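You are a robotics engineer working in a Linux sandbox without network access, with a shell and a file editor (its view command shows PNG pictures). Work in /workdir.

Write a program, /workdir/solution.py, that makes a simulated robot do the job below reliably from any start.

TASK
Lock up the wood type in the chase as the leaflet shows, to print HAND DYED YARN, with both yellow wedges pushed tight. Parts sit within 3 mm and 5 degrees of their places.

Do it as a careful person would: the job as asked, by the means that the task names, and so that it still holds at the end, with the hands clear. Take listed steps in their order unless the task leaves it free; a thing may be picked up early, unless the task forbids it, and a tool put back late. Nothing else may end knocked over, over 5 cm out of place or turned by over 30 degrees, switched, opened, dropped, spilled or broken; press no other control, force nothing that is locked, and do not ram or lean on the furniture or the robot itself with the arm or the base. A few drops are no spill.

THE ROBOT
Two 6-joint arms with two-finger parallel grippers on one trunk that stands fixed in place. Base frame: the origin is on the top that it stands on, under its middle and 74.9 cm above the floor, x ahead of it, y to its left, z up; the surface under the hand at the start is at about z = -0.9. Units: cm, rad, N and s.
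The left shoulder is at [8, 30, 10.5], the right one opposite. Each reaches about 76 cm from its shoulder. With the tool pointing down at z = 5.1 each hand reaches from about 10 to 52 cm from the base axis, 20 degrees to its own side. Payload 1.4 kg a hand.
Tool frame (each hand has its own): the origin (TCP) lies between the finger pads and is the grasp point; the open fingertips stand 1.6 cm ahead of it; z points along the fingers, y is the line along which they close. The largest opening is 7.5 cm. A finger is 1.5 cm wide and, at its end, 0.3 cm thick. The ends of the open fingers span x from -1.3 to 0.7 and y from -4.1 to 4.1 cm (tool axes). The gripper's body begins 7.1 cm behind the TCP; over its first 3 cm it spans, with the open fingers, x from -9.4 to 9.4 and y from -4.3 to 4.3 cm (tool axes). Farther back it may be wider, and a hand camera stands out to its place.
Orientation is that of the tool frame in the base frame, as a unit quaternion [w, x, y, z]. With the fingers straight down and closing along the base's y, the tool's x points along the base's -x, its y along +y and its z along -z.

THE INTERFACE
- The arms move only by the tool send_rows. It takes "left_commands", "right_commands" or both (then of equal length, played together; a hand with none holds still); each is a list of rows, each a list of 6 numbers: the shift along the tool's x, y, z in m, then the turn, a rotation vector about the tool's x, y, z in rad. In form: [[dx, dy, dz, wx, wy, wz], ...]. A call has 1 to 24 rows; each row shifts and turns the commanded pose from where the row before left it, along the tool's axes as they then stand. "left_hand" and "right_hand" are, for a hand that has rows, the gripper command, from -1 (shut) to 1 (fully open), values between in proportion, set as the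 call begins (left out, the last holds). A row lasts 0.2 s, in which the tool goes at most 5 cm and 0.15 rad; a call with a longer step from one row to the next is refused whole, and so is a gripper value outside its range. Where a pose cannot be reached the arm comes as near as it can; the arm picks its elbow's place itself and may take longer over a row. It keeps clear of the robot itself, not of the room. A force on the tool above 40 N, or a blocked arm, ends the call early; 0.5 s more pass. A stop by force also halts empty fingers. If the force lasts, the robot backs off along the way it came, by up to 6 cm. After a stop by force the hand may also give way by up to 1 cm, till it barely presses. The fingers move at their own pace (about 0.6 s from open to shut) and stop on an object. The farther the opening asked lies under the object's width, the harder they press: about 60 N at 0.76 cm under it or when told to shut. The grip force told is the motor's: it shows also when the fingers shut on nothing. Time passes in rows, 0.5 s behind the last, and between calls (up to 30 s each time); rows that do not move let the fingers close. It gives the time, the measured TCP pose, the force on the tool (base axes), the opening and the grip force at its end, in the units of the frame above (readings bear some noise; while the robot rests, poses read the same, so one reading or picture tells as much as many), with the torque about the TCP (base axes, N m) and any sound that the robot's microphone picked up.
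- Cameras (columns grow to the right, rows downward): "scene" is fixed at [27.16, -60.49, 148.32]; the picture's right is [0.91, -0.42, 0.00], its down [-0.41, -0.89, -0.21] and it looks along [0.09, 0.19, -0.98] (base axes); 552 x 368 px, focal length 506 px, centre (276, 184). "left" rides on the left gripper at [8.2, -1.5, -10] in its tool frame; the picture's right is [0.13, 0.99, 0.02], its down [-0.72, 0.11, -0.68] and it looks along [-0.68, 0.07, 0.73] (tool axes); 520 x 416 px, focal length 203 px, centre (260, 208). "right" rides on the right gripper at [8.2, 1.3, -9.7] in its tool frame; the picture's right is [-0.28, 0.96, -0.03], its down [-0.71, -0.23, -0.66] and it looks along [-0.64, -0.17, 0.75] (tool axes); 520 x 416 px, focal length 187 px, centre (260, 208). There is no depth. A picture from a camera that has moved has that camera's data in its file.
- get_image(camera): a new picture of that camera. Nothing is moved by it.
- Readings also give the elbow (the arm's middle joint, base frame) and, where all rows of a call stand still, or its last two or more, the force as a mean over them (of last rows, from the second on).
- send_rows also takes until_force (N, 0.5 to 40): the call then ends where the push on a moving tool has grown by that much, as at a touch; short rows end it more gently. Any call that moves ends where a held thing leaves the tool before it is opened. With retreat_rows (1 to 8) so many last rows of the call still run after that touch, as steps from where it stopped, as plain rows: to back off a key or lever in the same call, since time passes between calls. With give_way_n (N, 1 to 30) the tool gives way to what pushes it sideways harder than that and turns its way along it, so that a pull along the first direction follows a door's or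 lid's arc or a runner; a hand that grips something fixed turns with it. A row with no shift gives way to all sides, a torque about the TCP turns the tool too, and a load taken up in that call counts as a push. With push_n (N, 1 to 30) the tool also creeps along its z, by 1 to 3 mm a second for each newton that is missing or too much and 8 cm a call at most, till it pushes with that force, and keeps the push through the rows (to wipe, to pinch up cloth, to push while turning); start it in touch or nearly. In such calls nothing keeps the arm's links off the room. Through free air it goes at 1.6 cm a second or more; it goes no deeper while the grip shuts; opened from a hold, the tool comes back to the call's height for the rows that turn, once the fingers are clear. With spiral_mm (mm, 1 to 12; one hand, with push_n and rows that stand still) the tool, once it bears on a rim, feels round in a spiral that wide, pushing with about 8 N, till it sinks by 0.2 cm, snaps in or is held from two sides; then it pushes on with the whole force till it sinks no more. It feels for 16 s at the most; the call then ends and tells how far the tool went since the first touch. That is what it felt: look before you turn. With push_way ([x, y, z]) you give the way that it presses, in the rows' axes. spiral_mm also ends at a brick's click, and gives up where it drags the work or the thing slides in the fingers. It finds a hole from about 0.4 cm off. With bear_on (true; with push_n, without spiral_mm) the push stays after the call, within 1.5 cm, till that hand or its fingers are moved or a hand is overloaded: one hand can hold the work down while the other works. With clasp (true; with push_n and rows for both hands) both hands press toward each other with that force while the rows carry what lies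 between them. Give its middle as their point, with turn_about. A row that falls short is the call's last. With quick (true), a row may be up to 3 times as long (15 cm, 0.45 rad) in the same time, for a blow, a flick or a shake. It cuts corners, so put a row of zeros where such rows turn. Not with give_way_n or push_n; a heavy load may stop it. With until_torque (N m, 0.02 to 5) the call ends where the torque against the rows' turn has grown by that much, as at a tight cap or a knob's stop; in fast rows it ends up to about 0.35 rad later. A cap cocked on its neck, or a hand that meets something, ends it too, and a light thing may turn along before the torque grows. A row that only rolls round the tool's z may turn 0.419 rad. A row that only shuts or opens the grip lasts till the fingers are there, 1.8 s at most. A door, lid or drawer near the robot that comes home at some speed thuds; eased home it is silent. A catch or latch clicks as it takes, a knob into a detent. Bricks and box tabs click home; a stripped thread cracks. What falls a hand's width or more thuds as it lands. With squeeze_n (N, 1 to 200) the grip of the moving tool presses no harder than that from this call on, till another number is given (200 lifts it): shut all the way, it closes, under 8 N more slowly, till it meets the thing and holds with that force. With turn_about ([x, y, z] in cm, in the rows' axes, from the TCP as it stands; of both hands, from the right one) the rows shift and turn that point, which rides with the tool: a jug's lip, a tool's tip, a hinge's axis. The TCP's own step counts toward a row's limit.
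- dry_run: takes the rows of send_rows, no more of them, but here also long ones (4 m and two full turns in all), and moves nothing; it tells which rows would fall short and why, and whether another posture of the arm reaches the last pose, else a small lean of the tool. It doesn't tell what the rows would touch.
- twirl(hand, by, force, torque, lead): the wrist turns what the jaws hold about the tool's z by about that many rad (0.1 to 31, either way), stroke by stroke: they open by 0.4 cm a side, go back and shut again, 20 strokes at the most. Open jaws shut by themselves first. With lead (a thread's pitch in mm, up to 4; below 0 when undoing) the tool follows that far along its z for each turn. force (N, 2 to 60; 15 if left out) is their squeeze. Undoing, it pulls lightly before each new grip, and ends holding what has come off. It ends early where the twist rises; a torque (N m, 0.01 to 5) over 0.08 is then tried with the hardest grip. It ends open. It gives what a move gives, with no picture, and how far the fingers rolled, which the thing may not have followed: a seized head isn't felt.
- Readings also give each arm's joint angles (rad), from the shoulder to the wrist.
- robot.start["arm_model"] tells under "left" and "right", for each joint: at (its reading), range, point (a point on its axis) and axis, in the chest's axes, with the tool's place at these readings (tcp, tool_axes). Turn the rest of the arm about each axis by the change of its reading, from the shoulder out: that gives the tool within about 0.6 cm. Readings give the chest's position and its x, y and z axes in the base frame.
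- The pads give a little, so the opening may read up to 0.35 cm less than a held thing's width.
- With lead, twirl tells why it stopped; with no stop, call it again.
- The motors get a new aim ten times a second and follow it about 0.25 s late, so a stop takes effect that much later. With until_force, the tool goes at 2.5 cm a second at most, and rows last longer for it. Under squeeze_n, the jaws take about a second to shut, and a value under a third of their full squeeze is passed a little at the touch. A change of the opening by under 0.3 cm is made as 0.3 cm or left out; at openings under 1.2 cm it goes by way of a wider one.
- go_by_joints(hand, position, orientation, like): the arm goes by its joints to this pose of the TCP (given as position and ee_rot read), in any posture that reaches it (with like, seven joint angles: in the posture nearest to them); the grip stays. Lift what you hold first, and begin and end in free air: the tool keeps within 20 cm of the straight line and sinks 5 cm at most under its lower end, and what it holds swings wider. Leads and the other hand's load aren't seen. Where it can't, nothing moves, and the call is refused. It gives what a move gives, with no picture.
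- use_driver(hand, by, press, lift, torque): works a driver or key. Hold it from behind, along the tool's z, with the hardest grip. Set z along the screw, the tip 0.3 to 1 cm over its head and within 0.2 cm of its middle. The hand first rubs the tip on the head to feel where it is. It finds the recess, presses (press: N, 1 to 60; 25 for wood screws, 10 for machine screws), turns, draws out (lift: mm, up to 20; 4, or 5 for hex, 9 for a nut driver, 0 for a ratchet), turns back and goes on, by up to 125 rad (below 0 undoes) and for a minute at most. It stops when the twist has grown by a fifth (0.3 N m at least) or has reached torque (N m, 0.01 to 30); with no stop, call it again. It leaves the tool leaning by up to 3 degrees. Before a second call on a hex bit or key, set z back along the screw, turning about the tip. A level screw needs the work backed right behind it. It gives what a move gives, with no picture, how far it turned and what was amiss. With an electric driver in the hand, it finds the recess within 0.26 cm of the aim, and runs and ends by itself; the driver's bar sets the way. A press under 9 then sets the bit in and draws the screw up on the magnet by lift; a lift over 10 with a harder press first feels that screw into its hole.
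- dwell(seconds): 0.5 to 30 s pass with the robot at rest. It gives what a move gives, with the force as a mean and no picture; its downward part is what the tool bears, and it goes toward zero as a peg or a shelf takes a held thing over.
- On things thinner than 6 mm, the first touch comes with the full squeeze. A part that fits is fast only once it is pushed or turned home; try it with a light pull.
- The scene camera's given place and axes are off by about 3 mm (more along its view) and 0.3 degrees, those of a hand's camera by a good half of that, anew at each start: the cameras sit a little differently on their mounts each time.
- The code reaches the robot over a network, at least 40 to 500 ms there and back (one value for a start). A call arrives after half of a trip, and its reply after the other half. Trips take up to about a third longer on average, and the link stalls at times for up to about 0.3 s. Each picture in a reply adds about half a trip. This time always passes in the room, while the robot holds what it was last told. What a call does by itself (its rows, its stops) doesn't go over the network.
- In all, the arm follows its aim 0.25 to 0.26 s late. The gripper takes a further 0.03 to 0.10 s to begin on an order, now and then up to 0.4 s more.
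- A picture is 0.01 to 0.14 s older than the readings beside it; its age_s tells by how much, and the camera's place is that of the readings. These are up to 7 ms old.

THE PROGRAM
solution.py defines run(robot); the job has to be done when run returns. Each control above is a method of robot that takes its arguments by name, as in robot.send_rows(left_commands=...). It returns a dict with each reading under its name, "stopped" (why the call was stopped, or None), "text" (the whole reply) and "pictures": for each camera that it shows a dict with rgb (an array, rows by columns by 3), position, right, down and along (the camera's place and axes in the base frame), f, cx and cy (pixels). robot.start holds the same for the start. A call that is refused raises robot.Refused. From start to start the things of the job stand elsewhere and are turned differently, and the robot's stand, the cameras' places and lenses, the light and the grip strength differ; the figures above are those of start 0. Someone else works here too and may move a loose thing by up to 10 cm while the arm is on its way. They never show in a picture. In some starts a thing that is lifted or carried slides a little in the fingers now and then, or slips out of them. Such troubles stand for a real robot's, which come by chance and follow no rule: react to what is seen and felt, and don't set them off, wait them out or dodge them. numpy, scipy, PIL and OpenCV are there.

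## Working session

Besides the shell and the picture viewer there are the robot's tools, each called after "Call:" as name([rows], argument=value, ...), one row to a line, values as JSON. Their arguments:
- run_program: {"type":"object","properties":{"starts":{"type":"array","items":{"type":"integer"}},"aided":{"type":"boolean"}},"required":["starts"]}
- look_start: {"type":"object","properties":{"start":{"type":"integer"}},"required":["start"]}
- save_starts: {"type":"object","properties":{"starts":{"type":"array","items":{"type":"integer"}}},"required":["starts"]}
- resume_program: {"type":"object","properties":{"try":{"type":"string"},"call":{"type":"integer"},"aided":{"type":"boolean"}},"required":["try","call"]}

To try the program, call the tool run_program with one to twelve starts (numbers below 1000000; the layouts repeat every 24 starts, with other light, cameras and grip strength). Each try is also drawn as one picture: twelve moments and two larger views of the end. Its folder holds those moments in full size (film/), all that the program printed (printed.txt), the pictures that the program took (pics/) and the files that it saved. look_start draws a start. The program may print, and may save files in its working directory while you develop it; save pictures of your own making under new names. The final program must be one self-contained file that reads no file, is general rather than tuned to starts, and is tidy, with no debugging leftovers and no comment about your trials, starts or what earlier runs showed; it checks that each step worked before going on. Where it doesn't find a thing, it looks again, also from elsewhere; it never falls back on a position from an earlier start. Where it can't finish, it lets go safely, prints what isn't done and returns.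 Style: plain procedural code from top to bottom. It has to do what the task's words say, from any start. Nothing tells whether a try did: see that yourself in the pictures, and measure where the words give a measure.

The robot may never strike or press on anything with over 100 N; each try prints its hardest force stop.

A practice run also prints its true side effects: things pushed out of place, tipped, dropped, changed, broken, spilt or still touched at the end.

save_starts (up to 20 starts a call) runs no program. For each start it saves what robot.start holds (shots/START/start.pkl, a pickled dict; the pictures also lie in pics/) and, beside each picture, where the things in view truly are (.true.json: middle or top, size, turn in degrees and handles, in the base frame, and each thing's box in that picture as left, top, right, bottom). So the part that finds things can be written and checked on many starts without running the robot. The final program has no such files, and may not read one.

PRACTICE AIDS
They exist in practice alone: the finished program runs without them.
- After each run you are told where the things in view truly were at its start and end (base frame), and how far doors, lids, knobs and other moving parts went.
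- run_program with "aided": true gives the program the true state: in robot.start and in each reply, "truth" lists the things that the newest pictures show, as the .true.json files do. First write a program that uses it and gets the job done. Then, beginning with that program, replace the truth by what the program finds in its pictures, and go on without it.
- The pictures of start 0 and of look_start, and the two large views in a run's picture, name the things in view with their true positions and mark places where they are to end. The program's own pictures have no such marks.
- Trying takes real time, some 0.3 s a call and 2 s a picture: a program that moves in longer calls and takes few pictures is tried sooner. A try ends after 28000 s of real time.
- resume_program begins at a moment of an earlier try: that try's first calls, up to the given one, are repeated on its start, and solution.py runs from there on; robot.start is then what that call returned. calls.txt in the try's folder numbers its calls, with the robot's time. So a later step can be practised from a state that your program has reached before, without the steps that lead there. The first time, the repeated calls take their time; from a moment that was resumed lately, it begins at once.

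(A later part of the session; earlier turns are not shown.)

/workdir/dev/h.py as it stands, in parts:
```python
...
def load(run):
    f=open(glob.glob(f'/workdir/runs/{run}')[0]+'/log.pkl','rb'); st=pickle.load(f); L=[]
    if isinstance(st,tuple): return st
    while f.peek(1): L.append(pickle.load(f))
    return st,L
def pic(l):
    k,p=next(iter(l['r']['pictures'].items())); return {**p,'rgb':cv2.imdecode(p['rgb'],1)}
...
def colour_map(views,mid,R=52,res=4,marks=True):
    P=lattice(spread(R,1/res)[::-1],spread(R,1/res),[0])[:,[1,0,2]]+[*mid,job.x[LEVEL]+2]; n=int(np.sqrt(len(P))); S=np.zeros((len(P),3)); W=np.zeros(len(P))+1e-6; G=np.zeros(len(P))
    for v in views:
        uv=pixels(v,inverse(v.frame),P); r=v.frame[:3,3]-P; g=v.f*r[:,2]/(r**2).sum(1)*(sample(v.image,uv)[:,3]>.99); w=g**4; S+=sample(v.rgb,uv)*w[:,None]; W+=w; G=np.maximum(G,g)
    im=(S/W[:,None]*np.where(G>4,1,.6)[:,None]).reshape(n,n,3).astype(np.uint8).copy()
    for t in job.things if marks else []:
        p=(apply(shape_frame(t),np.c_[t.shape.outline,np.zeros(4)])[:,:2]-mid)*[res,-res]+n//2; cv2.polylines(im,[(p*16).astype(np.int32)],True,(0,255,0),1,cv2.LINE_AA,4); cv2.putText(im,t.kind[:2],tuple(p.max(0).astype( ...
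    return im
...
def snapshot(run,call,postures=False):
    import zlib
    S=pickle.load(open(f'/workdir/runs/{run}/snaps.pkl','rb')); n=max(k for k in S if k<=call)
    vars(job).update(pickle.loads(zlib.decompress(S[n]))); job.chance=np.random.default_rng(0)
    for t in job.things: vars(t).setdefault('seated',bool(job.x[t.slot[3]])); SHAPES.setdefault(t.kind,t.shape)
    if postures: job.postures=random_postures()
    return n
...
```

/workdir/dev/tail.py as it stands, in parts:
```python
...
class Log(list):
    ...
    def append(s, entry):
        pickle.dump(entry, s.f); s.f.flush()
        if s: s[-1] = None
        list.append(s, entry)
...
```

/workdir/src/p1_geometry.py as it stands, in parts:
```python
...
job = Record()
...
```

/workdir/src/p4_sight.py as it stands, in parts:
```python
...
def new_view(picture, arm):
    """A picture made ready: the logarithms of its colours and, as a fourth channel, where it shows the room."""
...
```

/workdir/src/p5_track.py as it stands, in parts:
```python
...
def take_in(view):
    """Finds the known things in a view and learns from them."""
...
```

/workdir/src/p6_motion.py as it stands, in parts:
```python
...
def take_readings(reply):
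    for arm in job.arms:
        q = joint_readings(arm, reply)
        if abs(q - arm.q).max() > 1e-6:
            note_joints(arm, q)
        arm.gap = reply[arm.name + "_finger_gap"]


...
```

View /workdir/v/m1.png

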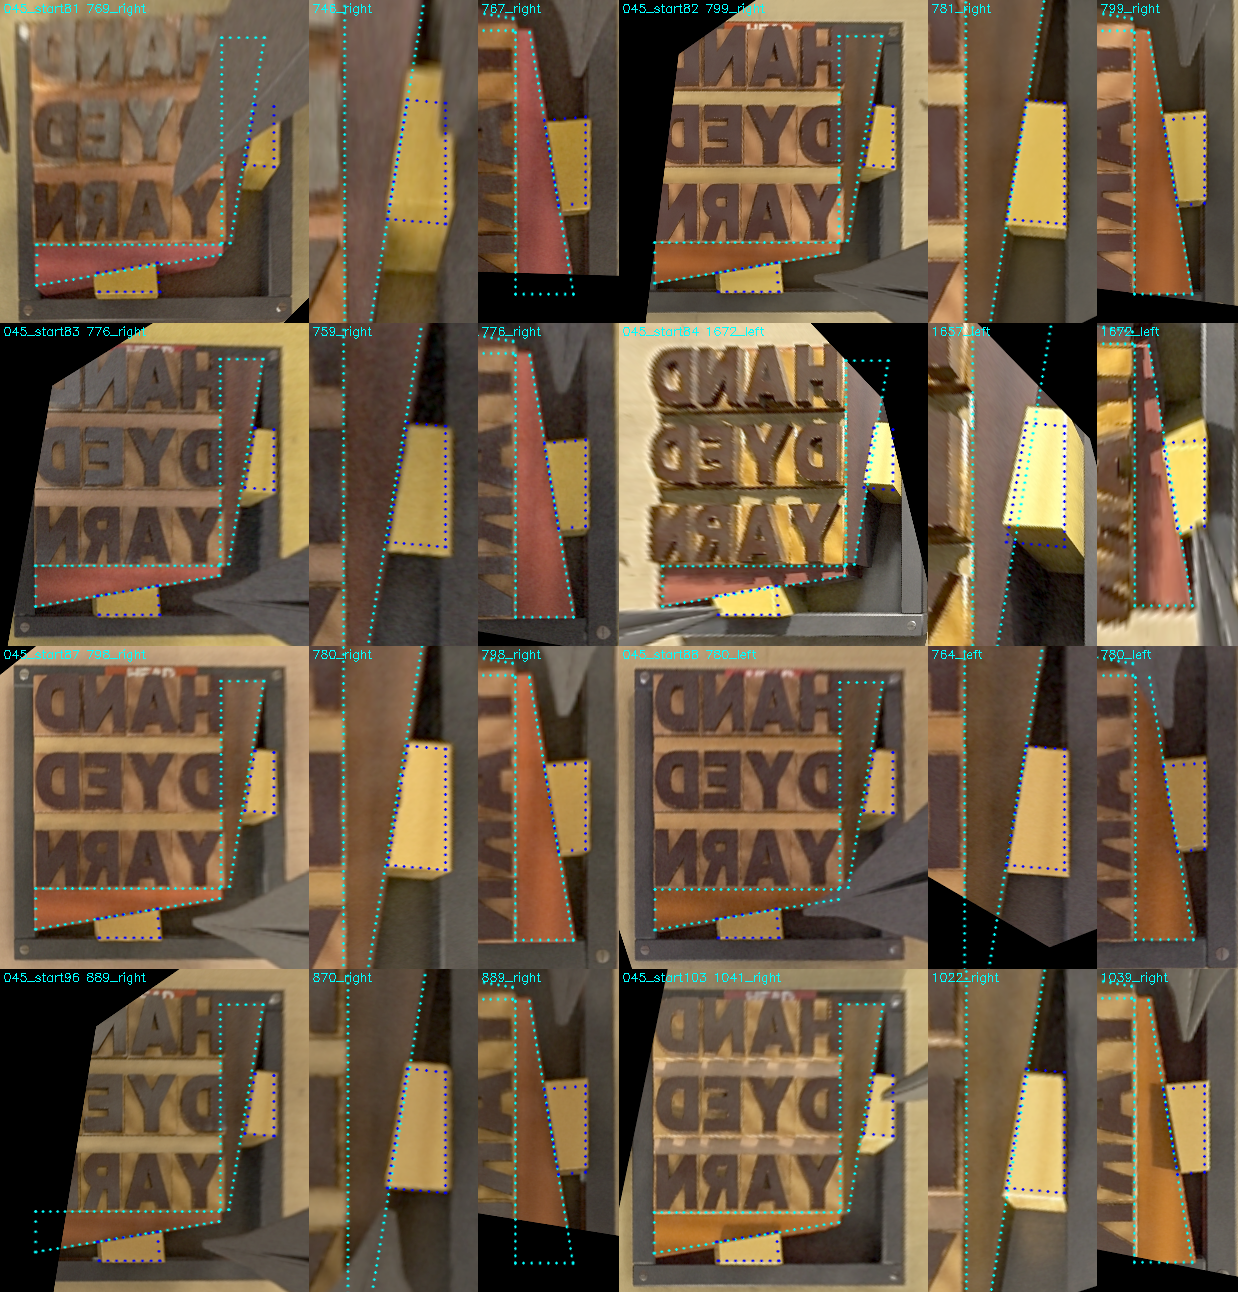

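Call:
run_program(starts=[85,84,86,1214,1454,1213,1200,1204], aided=true)

```text
start 85: the program ran to its end; ended at 488 s after 139 calls; force stops 0; side effects: none; picture: runs/049_start85/film.png
truly, at the start (base frame, cm): iron chase middle [46.3, -36.8, 0.4], turned 99.0 degrees; letter d block middle [24.4, -23.6, 0.7], turned 13.0 degrees; letter n block middle [17.0, -33.4, 0.7], turned -33.0 degrees; letter a block middle [46.0, -61.0, 0.7], turned -4.0 degrees; letter h block middle [37.7, 3.6, 0.7], turned -129.0 degrees; furniture strip middle [37.9, -52.2, 0.4], turned 9.0 degrees; letter d block middle [56.0, -0.4, 0.7], turned -47.0 degrees; letter e block middle [18.8, -13.1, 0.7], turned -107.0 degrees; letter y block middle [49.2, -15.5, 0.7], turned 159.0 degrees; letter d block middle [6.6, -16.4, 0.7], turned -143.0 degrees; furniture strip middle [44.6, -54.9, 0.4], turned 30.0 degrees; letter n block middle [40.6, -20.3, 0.7], turned -39.0 degrees; letter r block middle [61.7, -62.2, 0.7], turned -148.0 degrees; letter a block middle [42.5, -71.4, 0.7], turned -76.0 degrees; letter y block middle [24.4, -9.0, 0.7], turned -40.0 degrees; dark taper stick middle [17.5, -52.6, 0.4], turned -131.0 degrees
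truly, at the end (base frame, cm): iron chase middle [46.3, -36.8, 0.4], turned 99.0 degrees; letter d block middle [24.4, -23.6, 0.7], turned 13.0 degrees; letter n block middle [17.0, -33.4, 0.7], turned -33.0 degrees; letter a block middle [46.0, -61.0, 0.7], turned -4.0 degrees; letter h block middle [37.7, 3.6, 0.7], turned -129.0 degrees; furniture strip middle [37.9, -52.2, 0.4], turned 9.0 degrees; letter d block middle [56.0, -0.4, 0.7], turned -47.0 degrees; letter e block middle [18.8, -13.1, 0.7], turned -107.0 degrees; letter y block middle [49.2, -15.5, 0.7], turned 159.0 degrees; letter d block middle [6.6, -16.4, 0.7], turned -143.0 degrees; furniture strip middle [44.6, -54.9, 0.4], turned 30.0 degrees; letter n block middle [40.6, -20.3, 0.7], turned -39.0 degrees; letter r block middle [61.7, -62.2, 0.7], turned -148.0 degrees; letter a block middle [42.5, -71.4, 0.7], turned -76.0 degrees; letter y block middle [24.4, -9.0, 0.7], turned -40.0 degrees; dark taper stick middle [17.5, -52.6, 0.4], turned -131.0 degrees
lack {} chase:0.72 red taper:0.68 dark taper:0.55 strip:0.61 strip:0.68 wedge:0.77 wedge:0.72
calls 139 real 924 cpu 251 mem 649

start 84: the program ran to its end; ended at 733 s after 202 calls; force stops 0; side effects: none; picture: runs/049_start84/film.png
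truly, at the start (base frame, cm): iron chase middle [44.6, 26.6, 0.8], turned -140.0 degrees; letter d block middle [67.0, 53.6, 1.1], turned 159.0 degrees; letter n block middle [60.0, 64.4, 1.1], turned -147.0 degrees; letter a block middle [32.7, 15.9, 1.1], turned -56.0 degrees; letter h block middle [48.7, 3.8, 1.1], turned -20.0 degrees; furniture strip middle [68.6, 34.2, 0.8], turned 49.0 degrees; letter d block middle [25.2, 25.6, 1.1], turned 81.0 degrees; letter e block middle [13.1, 11.0, 1.1], turned 132.0 degrees; letter y block middle [18.8, -7.8, 1.1], turned 161.0 degrees; letter d block middle [51.8, 47.8, 1.1], turned 156.0 degrees; furniture strip middle [64.8, 20.3, 0.8], turned -138.0 degrees; letter n block middle [36.5, -0.4, 1.1], turned 60.0 degrees; letter r block middle [18.3, 23.5, 1.1], turned -60.0 degrees; letter a block middle [31.4, 36.5, 1.1], turned -20.0 degrees; letter y block middle [25.4, 4.2, 1.1], turned 75.0 degrees; dark taper stick middle [62.8, 41.5, 0.8], turned -128.0 degrees
truly, at the end (base frame, cm): iron chase middle [44.6, 26.6, 0.8], turned -140.0 degrees; letter d block middle [67.0, 53.6, 1.1], turned 159.0 degrees; letter n block middle [60.0, 64.4, 1.1], turned -147.0 degrees; letter a block middle [32.7, 15.9, 1.1], turned -56.0 degrees; letter h block middle [48.7, 3.8, 1.1], turned -20.0 degrees; furniture strip middle [68.6, 34.2, 0.8], turned 49.0 degrees; letter d block middle [25.2, 25.6, 1.1], turned 81.0 degrees; letter e block middle [13.1, 11.0, 1.1], turned 132.0 degrees; letter y block middle [18.8, -7.8, 1.1], turned 161.0 degrees; letter d block middle [51.8, 47.8, 1.1], turned 156.0 degrees; furniture strip middle [64.8, 20.3, 0.8], turned -138.0 degrees; letter n block middle [36.5, -0.4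, 1.1], turned 60.0 degrees; letter r block middle [18.3, 23.5, 1.1], turned -60.0 degrees; letter a block middle [31.4, 36.5, 1.1], turned -20.0 degrees; letter y block middle [25.4, 4.2, 1.1], turned 75.0 degrees; dark taper stick middle [62.8, 41.5, 0.8], turned -128.0 degrees
lack {'R': 1, 'strip': 1, 'dark taper': 1} chase:0.56 red taper:0.78 strip:0.59 wedge:0.60 wedge:0.68
calls 202 real 1126 cpu 296 mem 734

start 86: the program ran to its end; ended at 460 s after 110 calls; force stops 0; side effects: none; picture: runs/049_start86/film.png
truly, at the start (base frame, cm): iron chase middle [44.5, 9.4, 0.7], turned 13.0 degrees; letter d block middle [49.7, 26.6, 1.0], turned -161.0 degrees; letter n block middle [29.6, 2.4, 1.0], turned -13.0 degrees; letter a block middle [75.3, 25.2, 1.0], turned 53.0 degrees; letter h block middle [27.3, 9.4, 1.0], turned 140.0 degrees; furniture strip middle [58.1, 7.7, 0.8], turned 99.0 degrees; letter d block middle [38.6, -12.6, 1.0], turned -166.0 degrees; letter e block middle [38.6, 24.1, 1.0], turned 88.0 degrees; letter y block middle [18.7, 16.4, 1.0], turned 115.0 degrees; letter d block middle [20.4, -12.7, 1.0], turned -54.0 degrees; furniture strip middle [74.0, 14.3, 0.8], turned -5.0 degrees; letter n block middle [51.7, -6.6, 1.0], turned 22.0 degrees; letter r block middle [6.4, 9.7, 1.0], turned -15.0 degrees; letter a block middle [13.7, 1.3, 1.0], turned -73.0 degrees; letter y block middle [45.3, -12.6, 1.0], turned -104.0 degrees; dark taper stick middle [61.4, 24.7, 0.8], turned -129.0 degrees
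truly, at the end (base frame, cm): iron chase middle [44.5, 9.4, 0.7], turned 13.0 degrees; letter n block middle [29.6, 2.4, 1.0], turned -13.0 degrees; letter a block middle [75.3, 25.2, 1.0], turned 53.0 degrees; letter h block middle [27.3, 9.4, 1.0], turned 140.0 degrees; furniture strip middle [58.1, 7.7, 0.8], turned 99.0 degrees; letter d block middle [38.6, -12.6, 1.0], turned -166.0 degrees; letter e block middle [38.6, 24.1, 1.0], turned 88.0 degrees; letter y block middle [18.7, 16.4, 1.0], turned 115.0 degrees; letter d block middle [20.4, -12.7, 1.0], turned -54.0 degrees; furniture strip middle [74.0, 14.3, 0.8], turned -5.0 degrees; letter n block middle [51.7, -6.6, 1.0], turned 22.0 degrees; letter r block middle [6.4, 9.7, 1.0], turned -15.0 degrees; letter a block middle [13.7, 1.3, 1.0], turned -73.0 degrees; letter y block middle [45.3, -12.6, 1.0], turned -104.0 degrees; dark taper stick middle [61.4, 24.7, 0.8], turned -129.0 degrees; red taper stick middle [69.1, -1.0, 0.8], turned 129.0 degrees
lack {} chase:0.80 dark taper:0.83 red taper:0.81 strip:0.71 strip:0.57 wedge:0.70 wedge:0.62 block on its end:0.36 block on its face:0.47
calls 110 real 973 cpu 290 mem 627

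start 1214: the program ran to its end; ended at 545 s after 134 calls; force stops 0; side effects: none; picture: runs/049_start1214/film.png
truly, at the start (base frame, cm): iron chase middle [44.5, 9.4, 0.7], turned 13.0 degrees; letter d block middle [49.7, 26.6, 1.0], turned -161.0 degrees; letter n block middle [29.6, 2.4, 1.0], turned -13.0 degrees; letter a block middle [75.3, 25.2, 1.0], turned 53.0 degrees; letter h block middle [27.3, 9.4, 1.0], turned 140.0 degrees; furniture strip middle [58.1, 7.7, 0.8], turned 99.0 degrees; letter d block middle [38.6, -12.6, 1.0], turned -166.0 degrees; letter e block middle [38.6, 24.1, 1.0], turned 88.0 degrees; letter y block middle [18.7, 16.4, 1.0], turned 115.0 degrees; letter d block middle [20.4, -12.7, 1.0], turned -54.0 degrees; furniture strip middle [74.0, 14.3, 0.8], turned -5.0 degrees; letter n block middle [51.7, -6.6, 1.0], turned 22.0 degrees; letter r block middle [6.4, 9.7, 1.0], turned -15.0 degrees; letter a block middle [13.7, 1.3, 1.0], turned -73.0 degrees; letter y block middle [45.3, -12.6, 1.0], turned -104.0 degrees; dark taper stick middle [61.4, 24.7, 0.8], turned -129.0 degrees
truly, at the end (base frame, cm): iron chase middle [44.5, 9.4, 0.7], turned 13.0 degrees; letter d block middle [49.7, 26.6, 1.0], turned -161.0 degrees; letter n block middle [29.6, 2.4, 1.0], turned -13.0 degrees; letter a block middle [75.3, 25.2, 1.0], turned 53.0 degrees; letter h block middle [27.3, 9.4, 1.0], turned 140.0 degrees; furniture strip middle [58.1, 7.7, 0.8], turned 99.0 degrees; letter d block middle [38.6, -12.6, 1.0], turned -166.0 degrees; letter e block middle [38.6, 24.1, 1.0], turned 88.0 degrees; letter y block middle [18.7, 16.4, 1.0], turned 115.0 degrees; letter d block middle [20.4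, -12.7, 1.0], turned -54.0 degrees; furniture strip middle [74.0, 14.3, 0.8], turned -5.0 degrees; letter n block middle [51.7, -6.6, 1.0], turned 22.0 degrees; letter r block middle [6.4, 9.7, 1.0], turned -15.0 degrees; letter a block middle [13.7, 1.3, 1.0], turned -73.0 degrees; letter y block middle [45.3, -12.6, 1.0], turned -104.0 degrees; dark taper stick middle [61.4, 24.7, 0.8], turned -129.0 degrees
lack {'A': 1} chase:0.76 dark taper:0.82 red taper:0.76 strip:0.66 strip:0.48 wedge:0.84 wedge:0.44 block on its side:0.50
calls 134 real 1032 cpu 304 mem 648

start 1454: the program ran to its end; ended at 303 s after 84 calls; force stops 0; side effects: none; picture: runs/049_start1454/film.png
truly, at the start (base frame, cm): iron chase middle [44.5, 9.4, 0.7], turned 13.0 degrees; letter d block middle [49.7, 26.6, 1.0], turned -161.0 degrees; letter n block middle [29.6, 2.4, 1.0], turned -13.0 degrees; letter a block middle [75.3, 25.2, 1.0], turned 53.0 degrees; letter h block middle [27.3, 9.4, 1.0], turned 140.0 degrees; furniture strip middle [58.1, 7.7, 0.8], turned 99.0 degrees; letter d block middle [38.6, -12.6, 1.0], turned -166.0 degrees; letter e block middle [38.6, 24.1, 1.0], turned 88.0 degrees; letter y block middle [18.7, 16.4, 1.0], turned 115.0 degrees; letter d block middle [20.4, -12.7, 1.0], turned -54.0 degrees; furniture strip middle [74.0, 14.3, 0.8], turned -5.0 degrees; letter n block middle [51.7, -6.6, 1.0], turned 22.0 degrees; letter r block middle [6.4, 9.7, 1.0], turned -15.0 degrees; letter a block middle [13.7, 1.3, 1.0], turned -73.0 degrees; letter y block middle [45.3, -12.6, 1.0], turned -104.0 degrees; dark taper stick middle [61.4, 24.7, 0.8], turned -129.0 degrees
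truly, at the end (base frame, cm): iron chase middle [44.5, 9.4, 0.7], turned 13.0 degrees; letter d block middle [49.7, 26.6, 1.0], turned -161.0 degrees; letter n block middle [29.6, 2.4, 1.0], turned -13.0 degrees; letter a block middle [75.3, 25.2, 1.0], turned 53.0 degrees; letter h block middle [27.3, 9.4, 1.0], turned 140.0 degrees; furniture strip middle [58.1, 7.7, 0.8], turned 99.0 degrees; letter d block middle [38.6, -12.6, 1.0], turned -166.0 degrees; letter e block middle [38.6, 24.1, 1.0], turned 88.0 degrees; letter y block middle [18.7, 16.4, 1.0], turned 115.0 degrees; letter d block middle [20.4, -12.7, 1.0], turned -54.0 degrees; furniture strip middle [74.0, 14.3, 0.8], turned -5.0 degrees; letter n block middle [51.7, -6.6, 1.0], turned 22.0 degrees; letter r block middle [6.4, 9.7, 1.0], turned -15.0 degrees; letter a block middle [13.7, 1.3, 1.0], turned -73.0 degrees; letter y block middle [45.3, -12.6, 1.0], turned -104.0 degrees; dark taper stick middle [61.4, 24.7, 0.8], turned -129.0 degrees
lack {} chase:0.62 red taper:0.82 dark taper:0.77 strip:0.59 strip:0.49 wedge:0.82 wedge:0.77 block on its side:0.43
calls 84 real 656 cpu 162 mem 575

start 1213: the program ran to its end; ended at 199 s after 51 calls; force stops 0; side effects: none; picture: runs/049_start1213/film.png
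truly, at the start (base frame, cm): iron chase middle [46.3, -36.8, 0.4], turned 99.0 degrees; letter d block middle [24.4, -23.6, 0.7], turned 13.0 degrees; letter n block middle [17.0, -33.4, 0.7], turned -33.0 degrees; letter a block middle [46.0, -61.0, 0.7], turned -4.0 degrees; letter h block middle [37.7, 3.6, 0.7], turned -129.0 degrees; furniture strip middle [37.9, -52.2, 0.4], turned 9.0 degrees; letter d block middle [56.0, -0.4, 0.7], turned -47.0 degrees; letter e block middle [18.8, -13.1, 0.7], turned -107.0 degrees; letter y block middle [49.2, -15.5, 0.7], turned 159.0 degrees; letter d block middle [6.6, -16.4, 0.7], turned -143.0 degrees; furniture strip middle [44.6, -54.9, 0.4], turned 30.0 degrees; letter n block middle [40.6, -20.3, 0.7], turned -39.0 degrees; letter r block middle [61.7, -62.2, 0.7], turned -148.0 degrees; letter a block middle [42.5, -71.4, 0.7], turned -76.0 degrees; letter y block middle [24.4, -9.0, 0.7], turned -40.0 degrees; dark taper stick middle [17.5, -52.6, 0.4], turned -131.0 degrees
truly, at the end (base frame, cm): iron chase middle [46.3, -36.8, 0.4], turned 99.0 degrees; letter d block middle [24.4, -23.6, 0.7], turned 13.0 degrees; letter n block middle [17.0, -33.4, 0.7], turned -33.0 degrees; letter a block middle [46.0, -61.0, 0.7], turned -4.0 degrees; letter h block middle [37.7, 3.6, 0.7], turned -129.0 degrees; furniture strip middle [37.9, -52.2, 0.4], turned 9.0 degrees; letter d block middle [56.0, -0.4, 0.7], turned -47.0 degrees; letter e block middle [18.8, -13.1, 0.7], turned -107.0 degrees; letter y block middle [49.2, -15.5, 0.7], turned 159.0 degrees; letter d block middle [6.6, -16.4, 0.7], turned -143.0 degrees; furniture strip middle [44.6, -54.9, 0.4], turned 30.0 degrees; letter n block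 middle [40.6, -20.3, 0.7], turned -39.0 degrees; letter r block middle [61.7, -62.2, 0.7], turned -148.0 degrees; letter a block middle [42.5, -71.4, 0.7], turned -76.0 degrees; letter y block middle [24.4, -9.0, 0.7], turned -40.0 degrees; dark taper stick middle [17.5, -52.6, 0.4], turned -131.0 degrees
lack {} chase:0.59 red taper:0.85 dark taper:0.84 strip:0.66 strip:0.71 wedge:0.73 wedge:0.69
calls 51 real 505 cpu 126 mem 504

start 1200: the program ran to its end; ended at 482 s after 121 calls; force stops 0; side effects: none; picture: runs/049_start1200/film.png
truly, at the start (base frame, cm): iron chase middle [44.9, -22.7, 0.0], turned -31.0 degrees; letter n block middle [66.8, -18.4, 0.3], turned -104.0 degrees; letter a block middle [42.6, -3.5, 0.3], turned 3.0 degrees; letter h block middle [35.4, -7.1, 0.3], turned 16.0 degrees; furniture strip middle [57.6, -28.7, 0.0], turned 60.0 degrees; letter d block middle [31.1, -36.2, 0.3], turned -168.0 degrees; letter e block middle [63.8, -51.5, 0.3], turned 160.0 degrees; letter y block middle [34.2, 0.5, 0.3], turned -32.0 degrees; letter d block middle [13.4, 2.3, 0.3], turned 54.0 degrees; furniture strip middle [36.1, -44.9, 0.0], turned 42.0 degrees; letter n block middle [10.6, -15.4, 0.3], turned 86.0 degrees; letter r block middle [20.5, -38.3, 0.3], turned 10.0 degrees; letter a block middle [28.7, -13.4, 0.3], turned 54.0 degrees; letter y block middle [76.2, -25.7, 0.3], turned -38.0 degrees; dark taper stick middle [63.6, -33.3, 0.0], turned 54.0 degrees; red taper stick middle [77.7, -38.7, 0.0], turned 51.0 degrees
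truly, at the end (base frame, cm): iron chase middle [44.9, -22.7, 0.0], turned -31.0 degrees; letter d block middle [15.0, -24.6, 0.3], turned 140.0 degrees; letter n block middle [66.8, -18.4, 0.3], turned -104.0 degrees; letter a block middle [42.6, -3.5, 0.3], turned 3.0 degrees; letter h block middle [35.4, -7.1, 0.3], turned 16.0 degrees; furniture strip middle [57.6, -28.7, 0.0], turned 60.0 degrees; letter d block middle [31.1, -36.2, 0.3], turned -168.0 degrees; letter e block middle [63.8, -51.5, 0.3], turned 160.0 degrees; letter y block middle [34.2, 0.5, 0.3], turned -32.0 degrees; letter d block middle [13.4, 2.3, 0.3], turned 54.0 degrees; furniture strip middle [36.1, -44.9, 0.0], turned 42.0 degrees; letter n block middle [10.6, -15.4, 0.3], turned 86.0 degrees; letter a block middle [28.7, -13.4, 0.3], turned 54.0 degrees; letter y block middle [76.2, -25.7, 0.3], turned -38.0 degrees; dark taper stick middle [63.6, -33.3, 0.0], turned 54.0 degrees; red taper stick middle [77.7, -38.7, 0.0], turned 51.0 degrees
lack {'H': 1, 'A': 1} chase:0.00 strip:0.74 strip:0.79 red taper:0.70 dark taper:0.64 wedge:0.78 wedge:0.73 block on its end:0.67 block on its face:0.52
calls 121 real 977 cpu 295 mem 635

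start 1204: the program ran to its end; ended at 284 s after 73 calls; force stops 0; side effects: none; picture: runs/049_start1204/film.png
truly, at the start (base frame, cm): iron chase middle [37.7, -16.8, 0.3], turned -56.0 degrees; letter d block middle [39.6, -40.7, 0.6], turned 141.0 degrees; letter n block middle [13.9, -21.4, 0.6], turned -109.0 degrees; letter a block middle [9.4, -14.4, 0.6], turned -11.0 degrees; letter h block middle [50.3, -46.5, 0.6], turned -64.0 degrees; furniture strip middle [36.5, -35.6, 0.3], turned -137.0 degrees; letter d block middle [74.6, -26.3, 0.6], turned -84.0 degrees; letter e block middle [33.5, 4.9, 0.6], turned 146.0 degrees; letter y block middle [19.3, -7.5, 0.6], turned 15.0 degrees; letter d block middle [12.1, -0.9, 0.6], turned 28.0 degrees; furniture strip middle [58.1, -57.7, 0.3], turned 136.0 degrees; letter n block middle [21.9, 16.0, 0.6], turned -3.0 degrees; letter r block middle [57.6, -41.8, 0.6], turned 2.0 degrees; letter a block middle [37.6, 13.4, 0.6], turned 139.0 degrees; letter y block middle [-5.5, -8.2, 0.6], turned -131.0 degrees; dark taper stick middle [58.1, -32.8, 0.3], turned -39.0 degrees
truly, at the end (base frame, cm): iron chase middle [37.7, -16.8, 0.3], turned -56.0 degrees; letter d block middle [39.6, -40.7, 0.6], turned 141.0 degrees; letter n block middle [13.9, -21.4, 0.6], turned -109.0 degrees; letter a block middle [9.4, -14.4, 0.6], turned -11.0 degrees; letter h block middle [50.3, -46.5, 0.6], turned -64.0 degrees; furniture strip middle [36.5, -35.6, 0.3], turned -137.0 degrees; letter d block middle [74.6, -26.3, 0.6], turned -84.0 degrees; letter e block middle [33.5, 4.9, 0.6], turned 146.0 degrees; letter y block middle [19.3, -7.5, 0.6], turned 15.0 degrees; letter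 d block middle [12.1, -0.9, 0.6], turned 28.0 degrees; furniture strip middle [58.1, -57.7, 0.3], turned 136.0 degrees; letter n block middle [21.9, 16.0, 0.6], turned -3.0 degrees; letter r block middle [57.6, -41.8, 0.6], turned 2.0 degrees; letter a block middle [37.6, 13.4, 0.6], turned 139.0 degrees; letter y block middle [-5.5, -8.2, 0.6], turned -131.0 degrees; dark taper stick middle [58.1, -32.8, 0.3], turned -39.0 degrees
lack {} chase:0.77 strip:0.84 dark taper:0.89 strip:0.78 red taper:0.72 wedge:0.86 wedge:0.81
calls 73 real 664 cpu 162 mem 552
```

```bash
cd /workdir; sed -n 80,140p dev/h.py; for s in 85 84 1214 1200; do echo == $s; cut -c1-420 runs/049_start$s/notes.txt | grep -v anchor; done
```

```text
    """job as it was just before log entry i was made (estimates only)"""
    job.robot=Record(start=st); job.x=np.zeros(0); job.cov=np.zeros((0,0)); new_states([0,1],[1,1]); job.arms=[new_arm('left',1,st),new_arm('right',-1,st)]; job.looks=0; job.chance=np.random.default_rng(0)
    r=[m['r'] for m in [dict(r=st)]+L[:i] if 'right_joint angles' in m.get('r',{})][-1]
    for a in job.arms: a.q=a.aim=a.parked=joint_readings(a,r); a.gap=r[a.name+'_finger_gap']
    job.x=L[i]['x'].copy(); job.cov=np.zeros((len(job.x),)*2); job.fixtures=np.array([prism(f,-1,2.1) for f in FEET[-1:]+FEET])
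    job.things=[Record(kind=k,shape=SHAPES[k.split(' fallen')[0]],slot=s,holder=None,score=0,misses=0,seen=0,seated=bool(job.x[s[3]])) for k,s,f,h in L[i]['things'] if not h]
def framed_views(st,L,a,b):
    V=[]
    for i in range(a,min(b,len(L)-1)):
        if L[i]['name']=='get_image' and L[i]['kw']['camera']!='scene' and 'x' in L[i+1]:
            at_call(st,L,i+1); v=new_view(pic(L[i]),job.arms[L[i]['kw']['camera']=='right']); v.call=i+1
            job.cov[v.arm.wobble,v.arm.wobble]=WOBBLE**2; take_in(v); V.append(v)
    return V
def snapshot(run,call,postures=False):
    import zlib
    S=pickle.load(open(f'/workdir/runs/{run}/snaps.pkl','rb')); n=max(k for k in S if k<=call)
    vars(job).update(pickle.loads(zlib.decompress(S[n]))); job.chance=np.random.default_rng(0)
    for t in job.things: vars(t).setdefault('seated',bool(job.x[t.slot[3]])); SHAPES.setdefault(t.kind,t.shape)
    if postures: job.postures=random_postures()
    return n
def cases(run):
    f=open(f'/workdir/runs/{run}/cases.pkl','rb')
    while f.peek(1): yield Record(run=run,**pickle.load(f))
def case_truth(c):
    T=[t for l in c.truth for t in l if kind_of(t)==c.kind]
    t=min(T,key=lambda t:length(np.array(t['centre'][:2])-c.middle),default=None)
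    return t if t and length(np.array(t['centre'][:2])-c.middle)<14 else None
def case_views(c):
    snapshot(c.run,c.call); V=[]
    for d in c.views:
        a=job.arms[d['arm']=='right']; g=a.gap; a.gap=d['gap']; v=new_view(dict(f=d['f'],rgb=d['rgb'],cx=d['centre'][0]+.5,cy=d['centre'][1]+.5),a); v.frame=d['frame']; a.gap=g; V.append(v)
    return V
== 85
3 leaflet [ 58.55 -32.7    4.92   1.02] chase [ 46.48 -37.72]
51 leaflet [ 59.8  -32.1    4.91   1.  ] chase [ 47.83 -36.57   1.75] [-0.45  1.09]
51 stock 20 ['E'] [('dark taper', array([ 19., -52.]), 0.64, 3.7, 0.02), ('H', array([39.,  4.]), 0.6, 0.5, 0.13), ('A', array([ 48., -61.]), 0.55, 3.3, 0.15), ('N', array([ 42., -20.]), 0.53, 5.5, 0.1), ('strip', array([ 46., -55.]), 0.53, 2.2, 0.18), ('E', array([ 20., -13.]), 0.43, 1.1, 0.14)]
89 stock 36 ['red taper', 'dark taper'] [('E', array([ 20., -13.]), 0.53, 3.3, 0.15)]
112 stock 44 ['red taper', 'dark taper'] [('D', array([  8., -16.]), 0.53, 6.8, 0.1), ('dark taper', array([48., -1.]), 0.31, 4.3, 0.01)]
139 stock 54 [] []
139 things chase:0.72 D:0.68 O of size 0.92:0.71 D:0.62 A:0.56 H:0.46 R:0.69 Y:0.58 A:0.57 D:0.58 N:0.62 E:0.48 Y:0.64 N:0.48 S of size 0.92:0.47 red taper:0.68 dark taper:0.55 strip:0.61 strip:0.68 wedge:0.77 wedge:0.72
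== 84
3 leaflet [33.6  45.3   0.68  0.98] chase [44.34 28.16]
56 leaflet [34.6  45.3   0.69  0.98] chase [44.19 27.66  3.83] [-0.39  1.06]
56 stock 20 ['R', 'D', 'N', 'red taper'] [('D', array([68., 54.]), 0.57, 0.3, 0.01), ('O of size 0.92', array([25., 26.]), 0.52, 6.0, 0.03), ('dark taper', array([63., 42.]), 0.5, 2.2, 0.02), ('strip', array([69., 34.]), 0.49, 2.4, 0.21), ('A', array([33., 16.]), 0.49, 5.3, 0.12), ('H', array([49.,  3.]), 0.48, 5.4, 0.09), ('A', array([32., 36.]), 0.47, 3.9, 0.13), ('N', array([61., 65.]), 0.46, 0.2, 0.06), ('Y', arr
89 look failed
95 look failed
99 stock 36 ['R', 'dark taper'] [('D', array([52., 48.]), 0.55, 6.4, 0.05), ('A', array([32., 36.]), 0.49, 4.2, 0.12), ('H', array([49.,  3.]), 0.47, 5.0, 0.08), ('Y', array([25.,  4.]), 0.47, 4.9, 0.11), ('N', array([36., -1.]), 0.47, 2.2, 0.06), ('R', array([18., 23.]), 0.44, 5.7, 0.11), ('strip', array([-7., 31.]), 0.41, 0.6, 0.21)]
140 stock 52 ['R', 'strip'] [('R', array([18., 23.]), 0.45, 5.1, 0.11), ('strip', array([-8., 31.]), 0.42, 1.2, 0.21), ('strip', array([67., 31.]), 0.39, 3.5, 0.23)]
174 stock 64 ['R', 'strip', 'dark taper'] [('strip', array([22., 16.]), 0.38, 6.4, 0.09), ('dark taper', array([71., -5.]), 0.37, 4.9, 0.18)]
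197 look failed
202 stock 74 ['R', 'strip', 'dark taper'] [('strip', array([18., 30.]), 0.37, 4.7, 0.13)]
202 things chase:0.56 Y:0.71 D:0.68 O:0.67 N:0.63 Y:0.40 E:0.53 D:0.54 D:0.61 A:0.52 H:0.59 A:0.50 N:0.52 S of size 0.92:0.45 red taper:0.78 strip:0.59 wedge:0.60 wedge:0.68
== 1214
3 leaflet [39.85 30.2   0.2   1.09] chase [44.67 10.21]
48 leaflet [40.6  30.05  0.23  1.11] chase [44.77  9.91  0.2 ] [-0.22  1.  ]
48 stock 20 ['A'] [('strip', array([74., 15.]), 0.54, 1.5, 0.15), ('wedge', array([28., 23.]), 0.45, 4.6, 0.0)]
79 stock 30 ['A'] [('A', array([14.,  2.]), 0.54, 6.8, 0.19), ('N', array([30.,  3.]), 0.52, 4.7, 0.08)]
103 stock 40 ['A'] []
118 stock 46 ['A'] []
134 stock 52 ['A'] []
134 things chase:0.76 D:0.76 E:0.71 Y:0.68 R:0.69 N:0.67 D:0.56 O of size 0.92:0.70 D:0.57 H:0.61 Y:0.62 A:0.43 N:0.58 dark taper:0.82 red taper:0.76 strip:0.66 strip:0.48 wedge:0.84 wedge:0.44 block on its side:0.50
== 1200
3 leaflet [58.2  -6.55  5.69  1.04] chase [40.97 -5.5 ]
50 leaflet [58.75 -6.1   5.67  1.04] chase [ 35.72 -16.6    2.78] [-0.67  0.99]
50 stock 20 ['H', 'A'] [('red taper', array([ 79., -39.]), 0.64, 0.9, 0.14), ('E', array([ 65., -51.]), 0.6, 1.0, 0.18)]
75 stock 30 ['H', 'A'] []
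90 stock 36 ['H', 'A'] []
105 stock 42 ['H', 'A'] []
121 stock 48 ['H', 'A'] []
121 things chase:0.00 D:0.73 D:0.68 Y:0.77 D:0.64 N:0.70 Y:0.54 R:0.68 E:0.72 N:0.58 A:0.57 strip:0.74 strip:0.79 red taper:0.70 dark taper:0.64 wedge:0.78 wedge:0.73 block on its end:0.67 block on its face:0.52
```

```bash
cd /workdir; cat > dev/l7.py <<'E'
exec(open('/workdir/dev/h.py').read())
def survey_views(run):
    """all hand views of a survey-only run, registered with the final state"""
    st,L=load(run); snapshot(run,9999); V=[]
    for l in L:
        if 'r' not in l: continue
        if l['name']!='get_image':
            if 'right_joint angles' in l['r']: take_readings(l['r'])
        elif l['kw']['camera']!='scene':
            v=new_view(pic(l),job.arms[l['kw']['camera']=='right']); take_in(v); V.append(v)
    return st,L,V
if __name__=='__main__':
    ims=[]
    for run in sys.argv[1:]:
        st,L,V=survey_views(run); sc=[pic(l)['rgb'] for l in L if l['name']=='get_image' and l['kw']['camera']=='scene'][0]
        m=colour_map(V,job.x[job.chase.slot[:2]],45,6); a=np.vstack([cv2.resize(st['pictures']['scene']['rgb'],(405,270)),cv2.resize(sc,(405,271))]); ims.append(np.hstack([a,m]))
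    ims+=[ims[0]*0]*(len(ims)%2); cv2.imwrite('v/a.png',np.vstack([np.hstack(ims[i:i+2]) for i in range(0,len(ims),2)])[...,::-1])
E
python dev/l7.py 049_start85 049_start84 049_start1214 049_start1200
```

```text
(no output)
```

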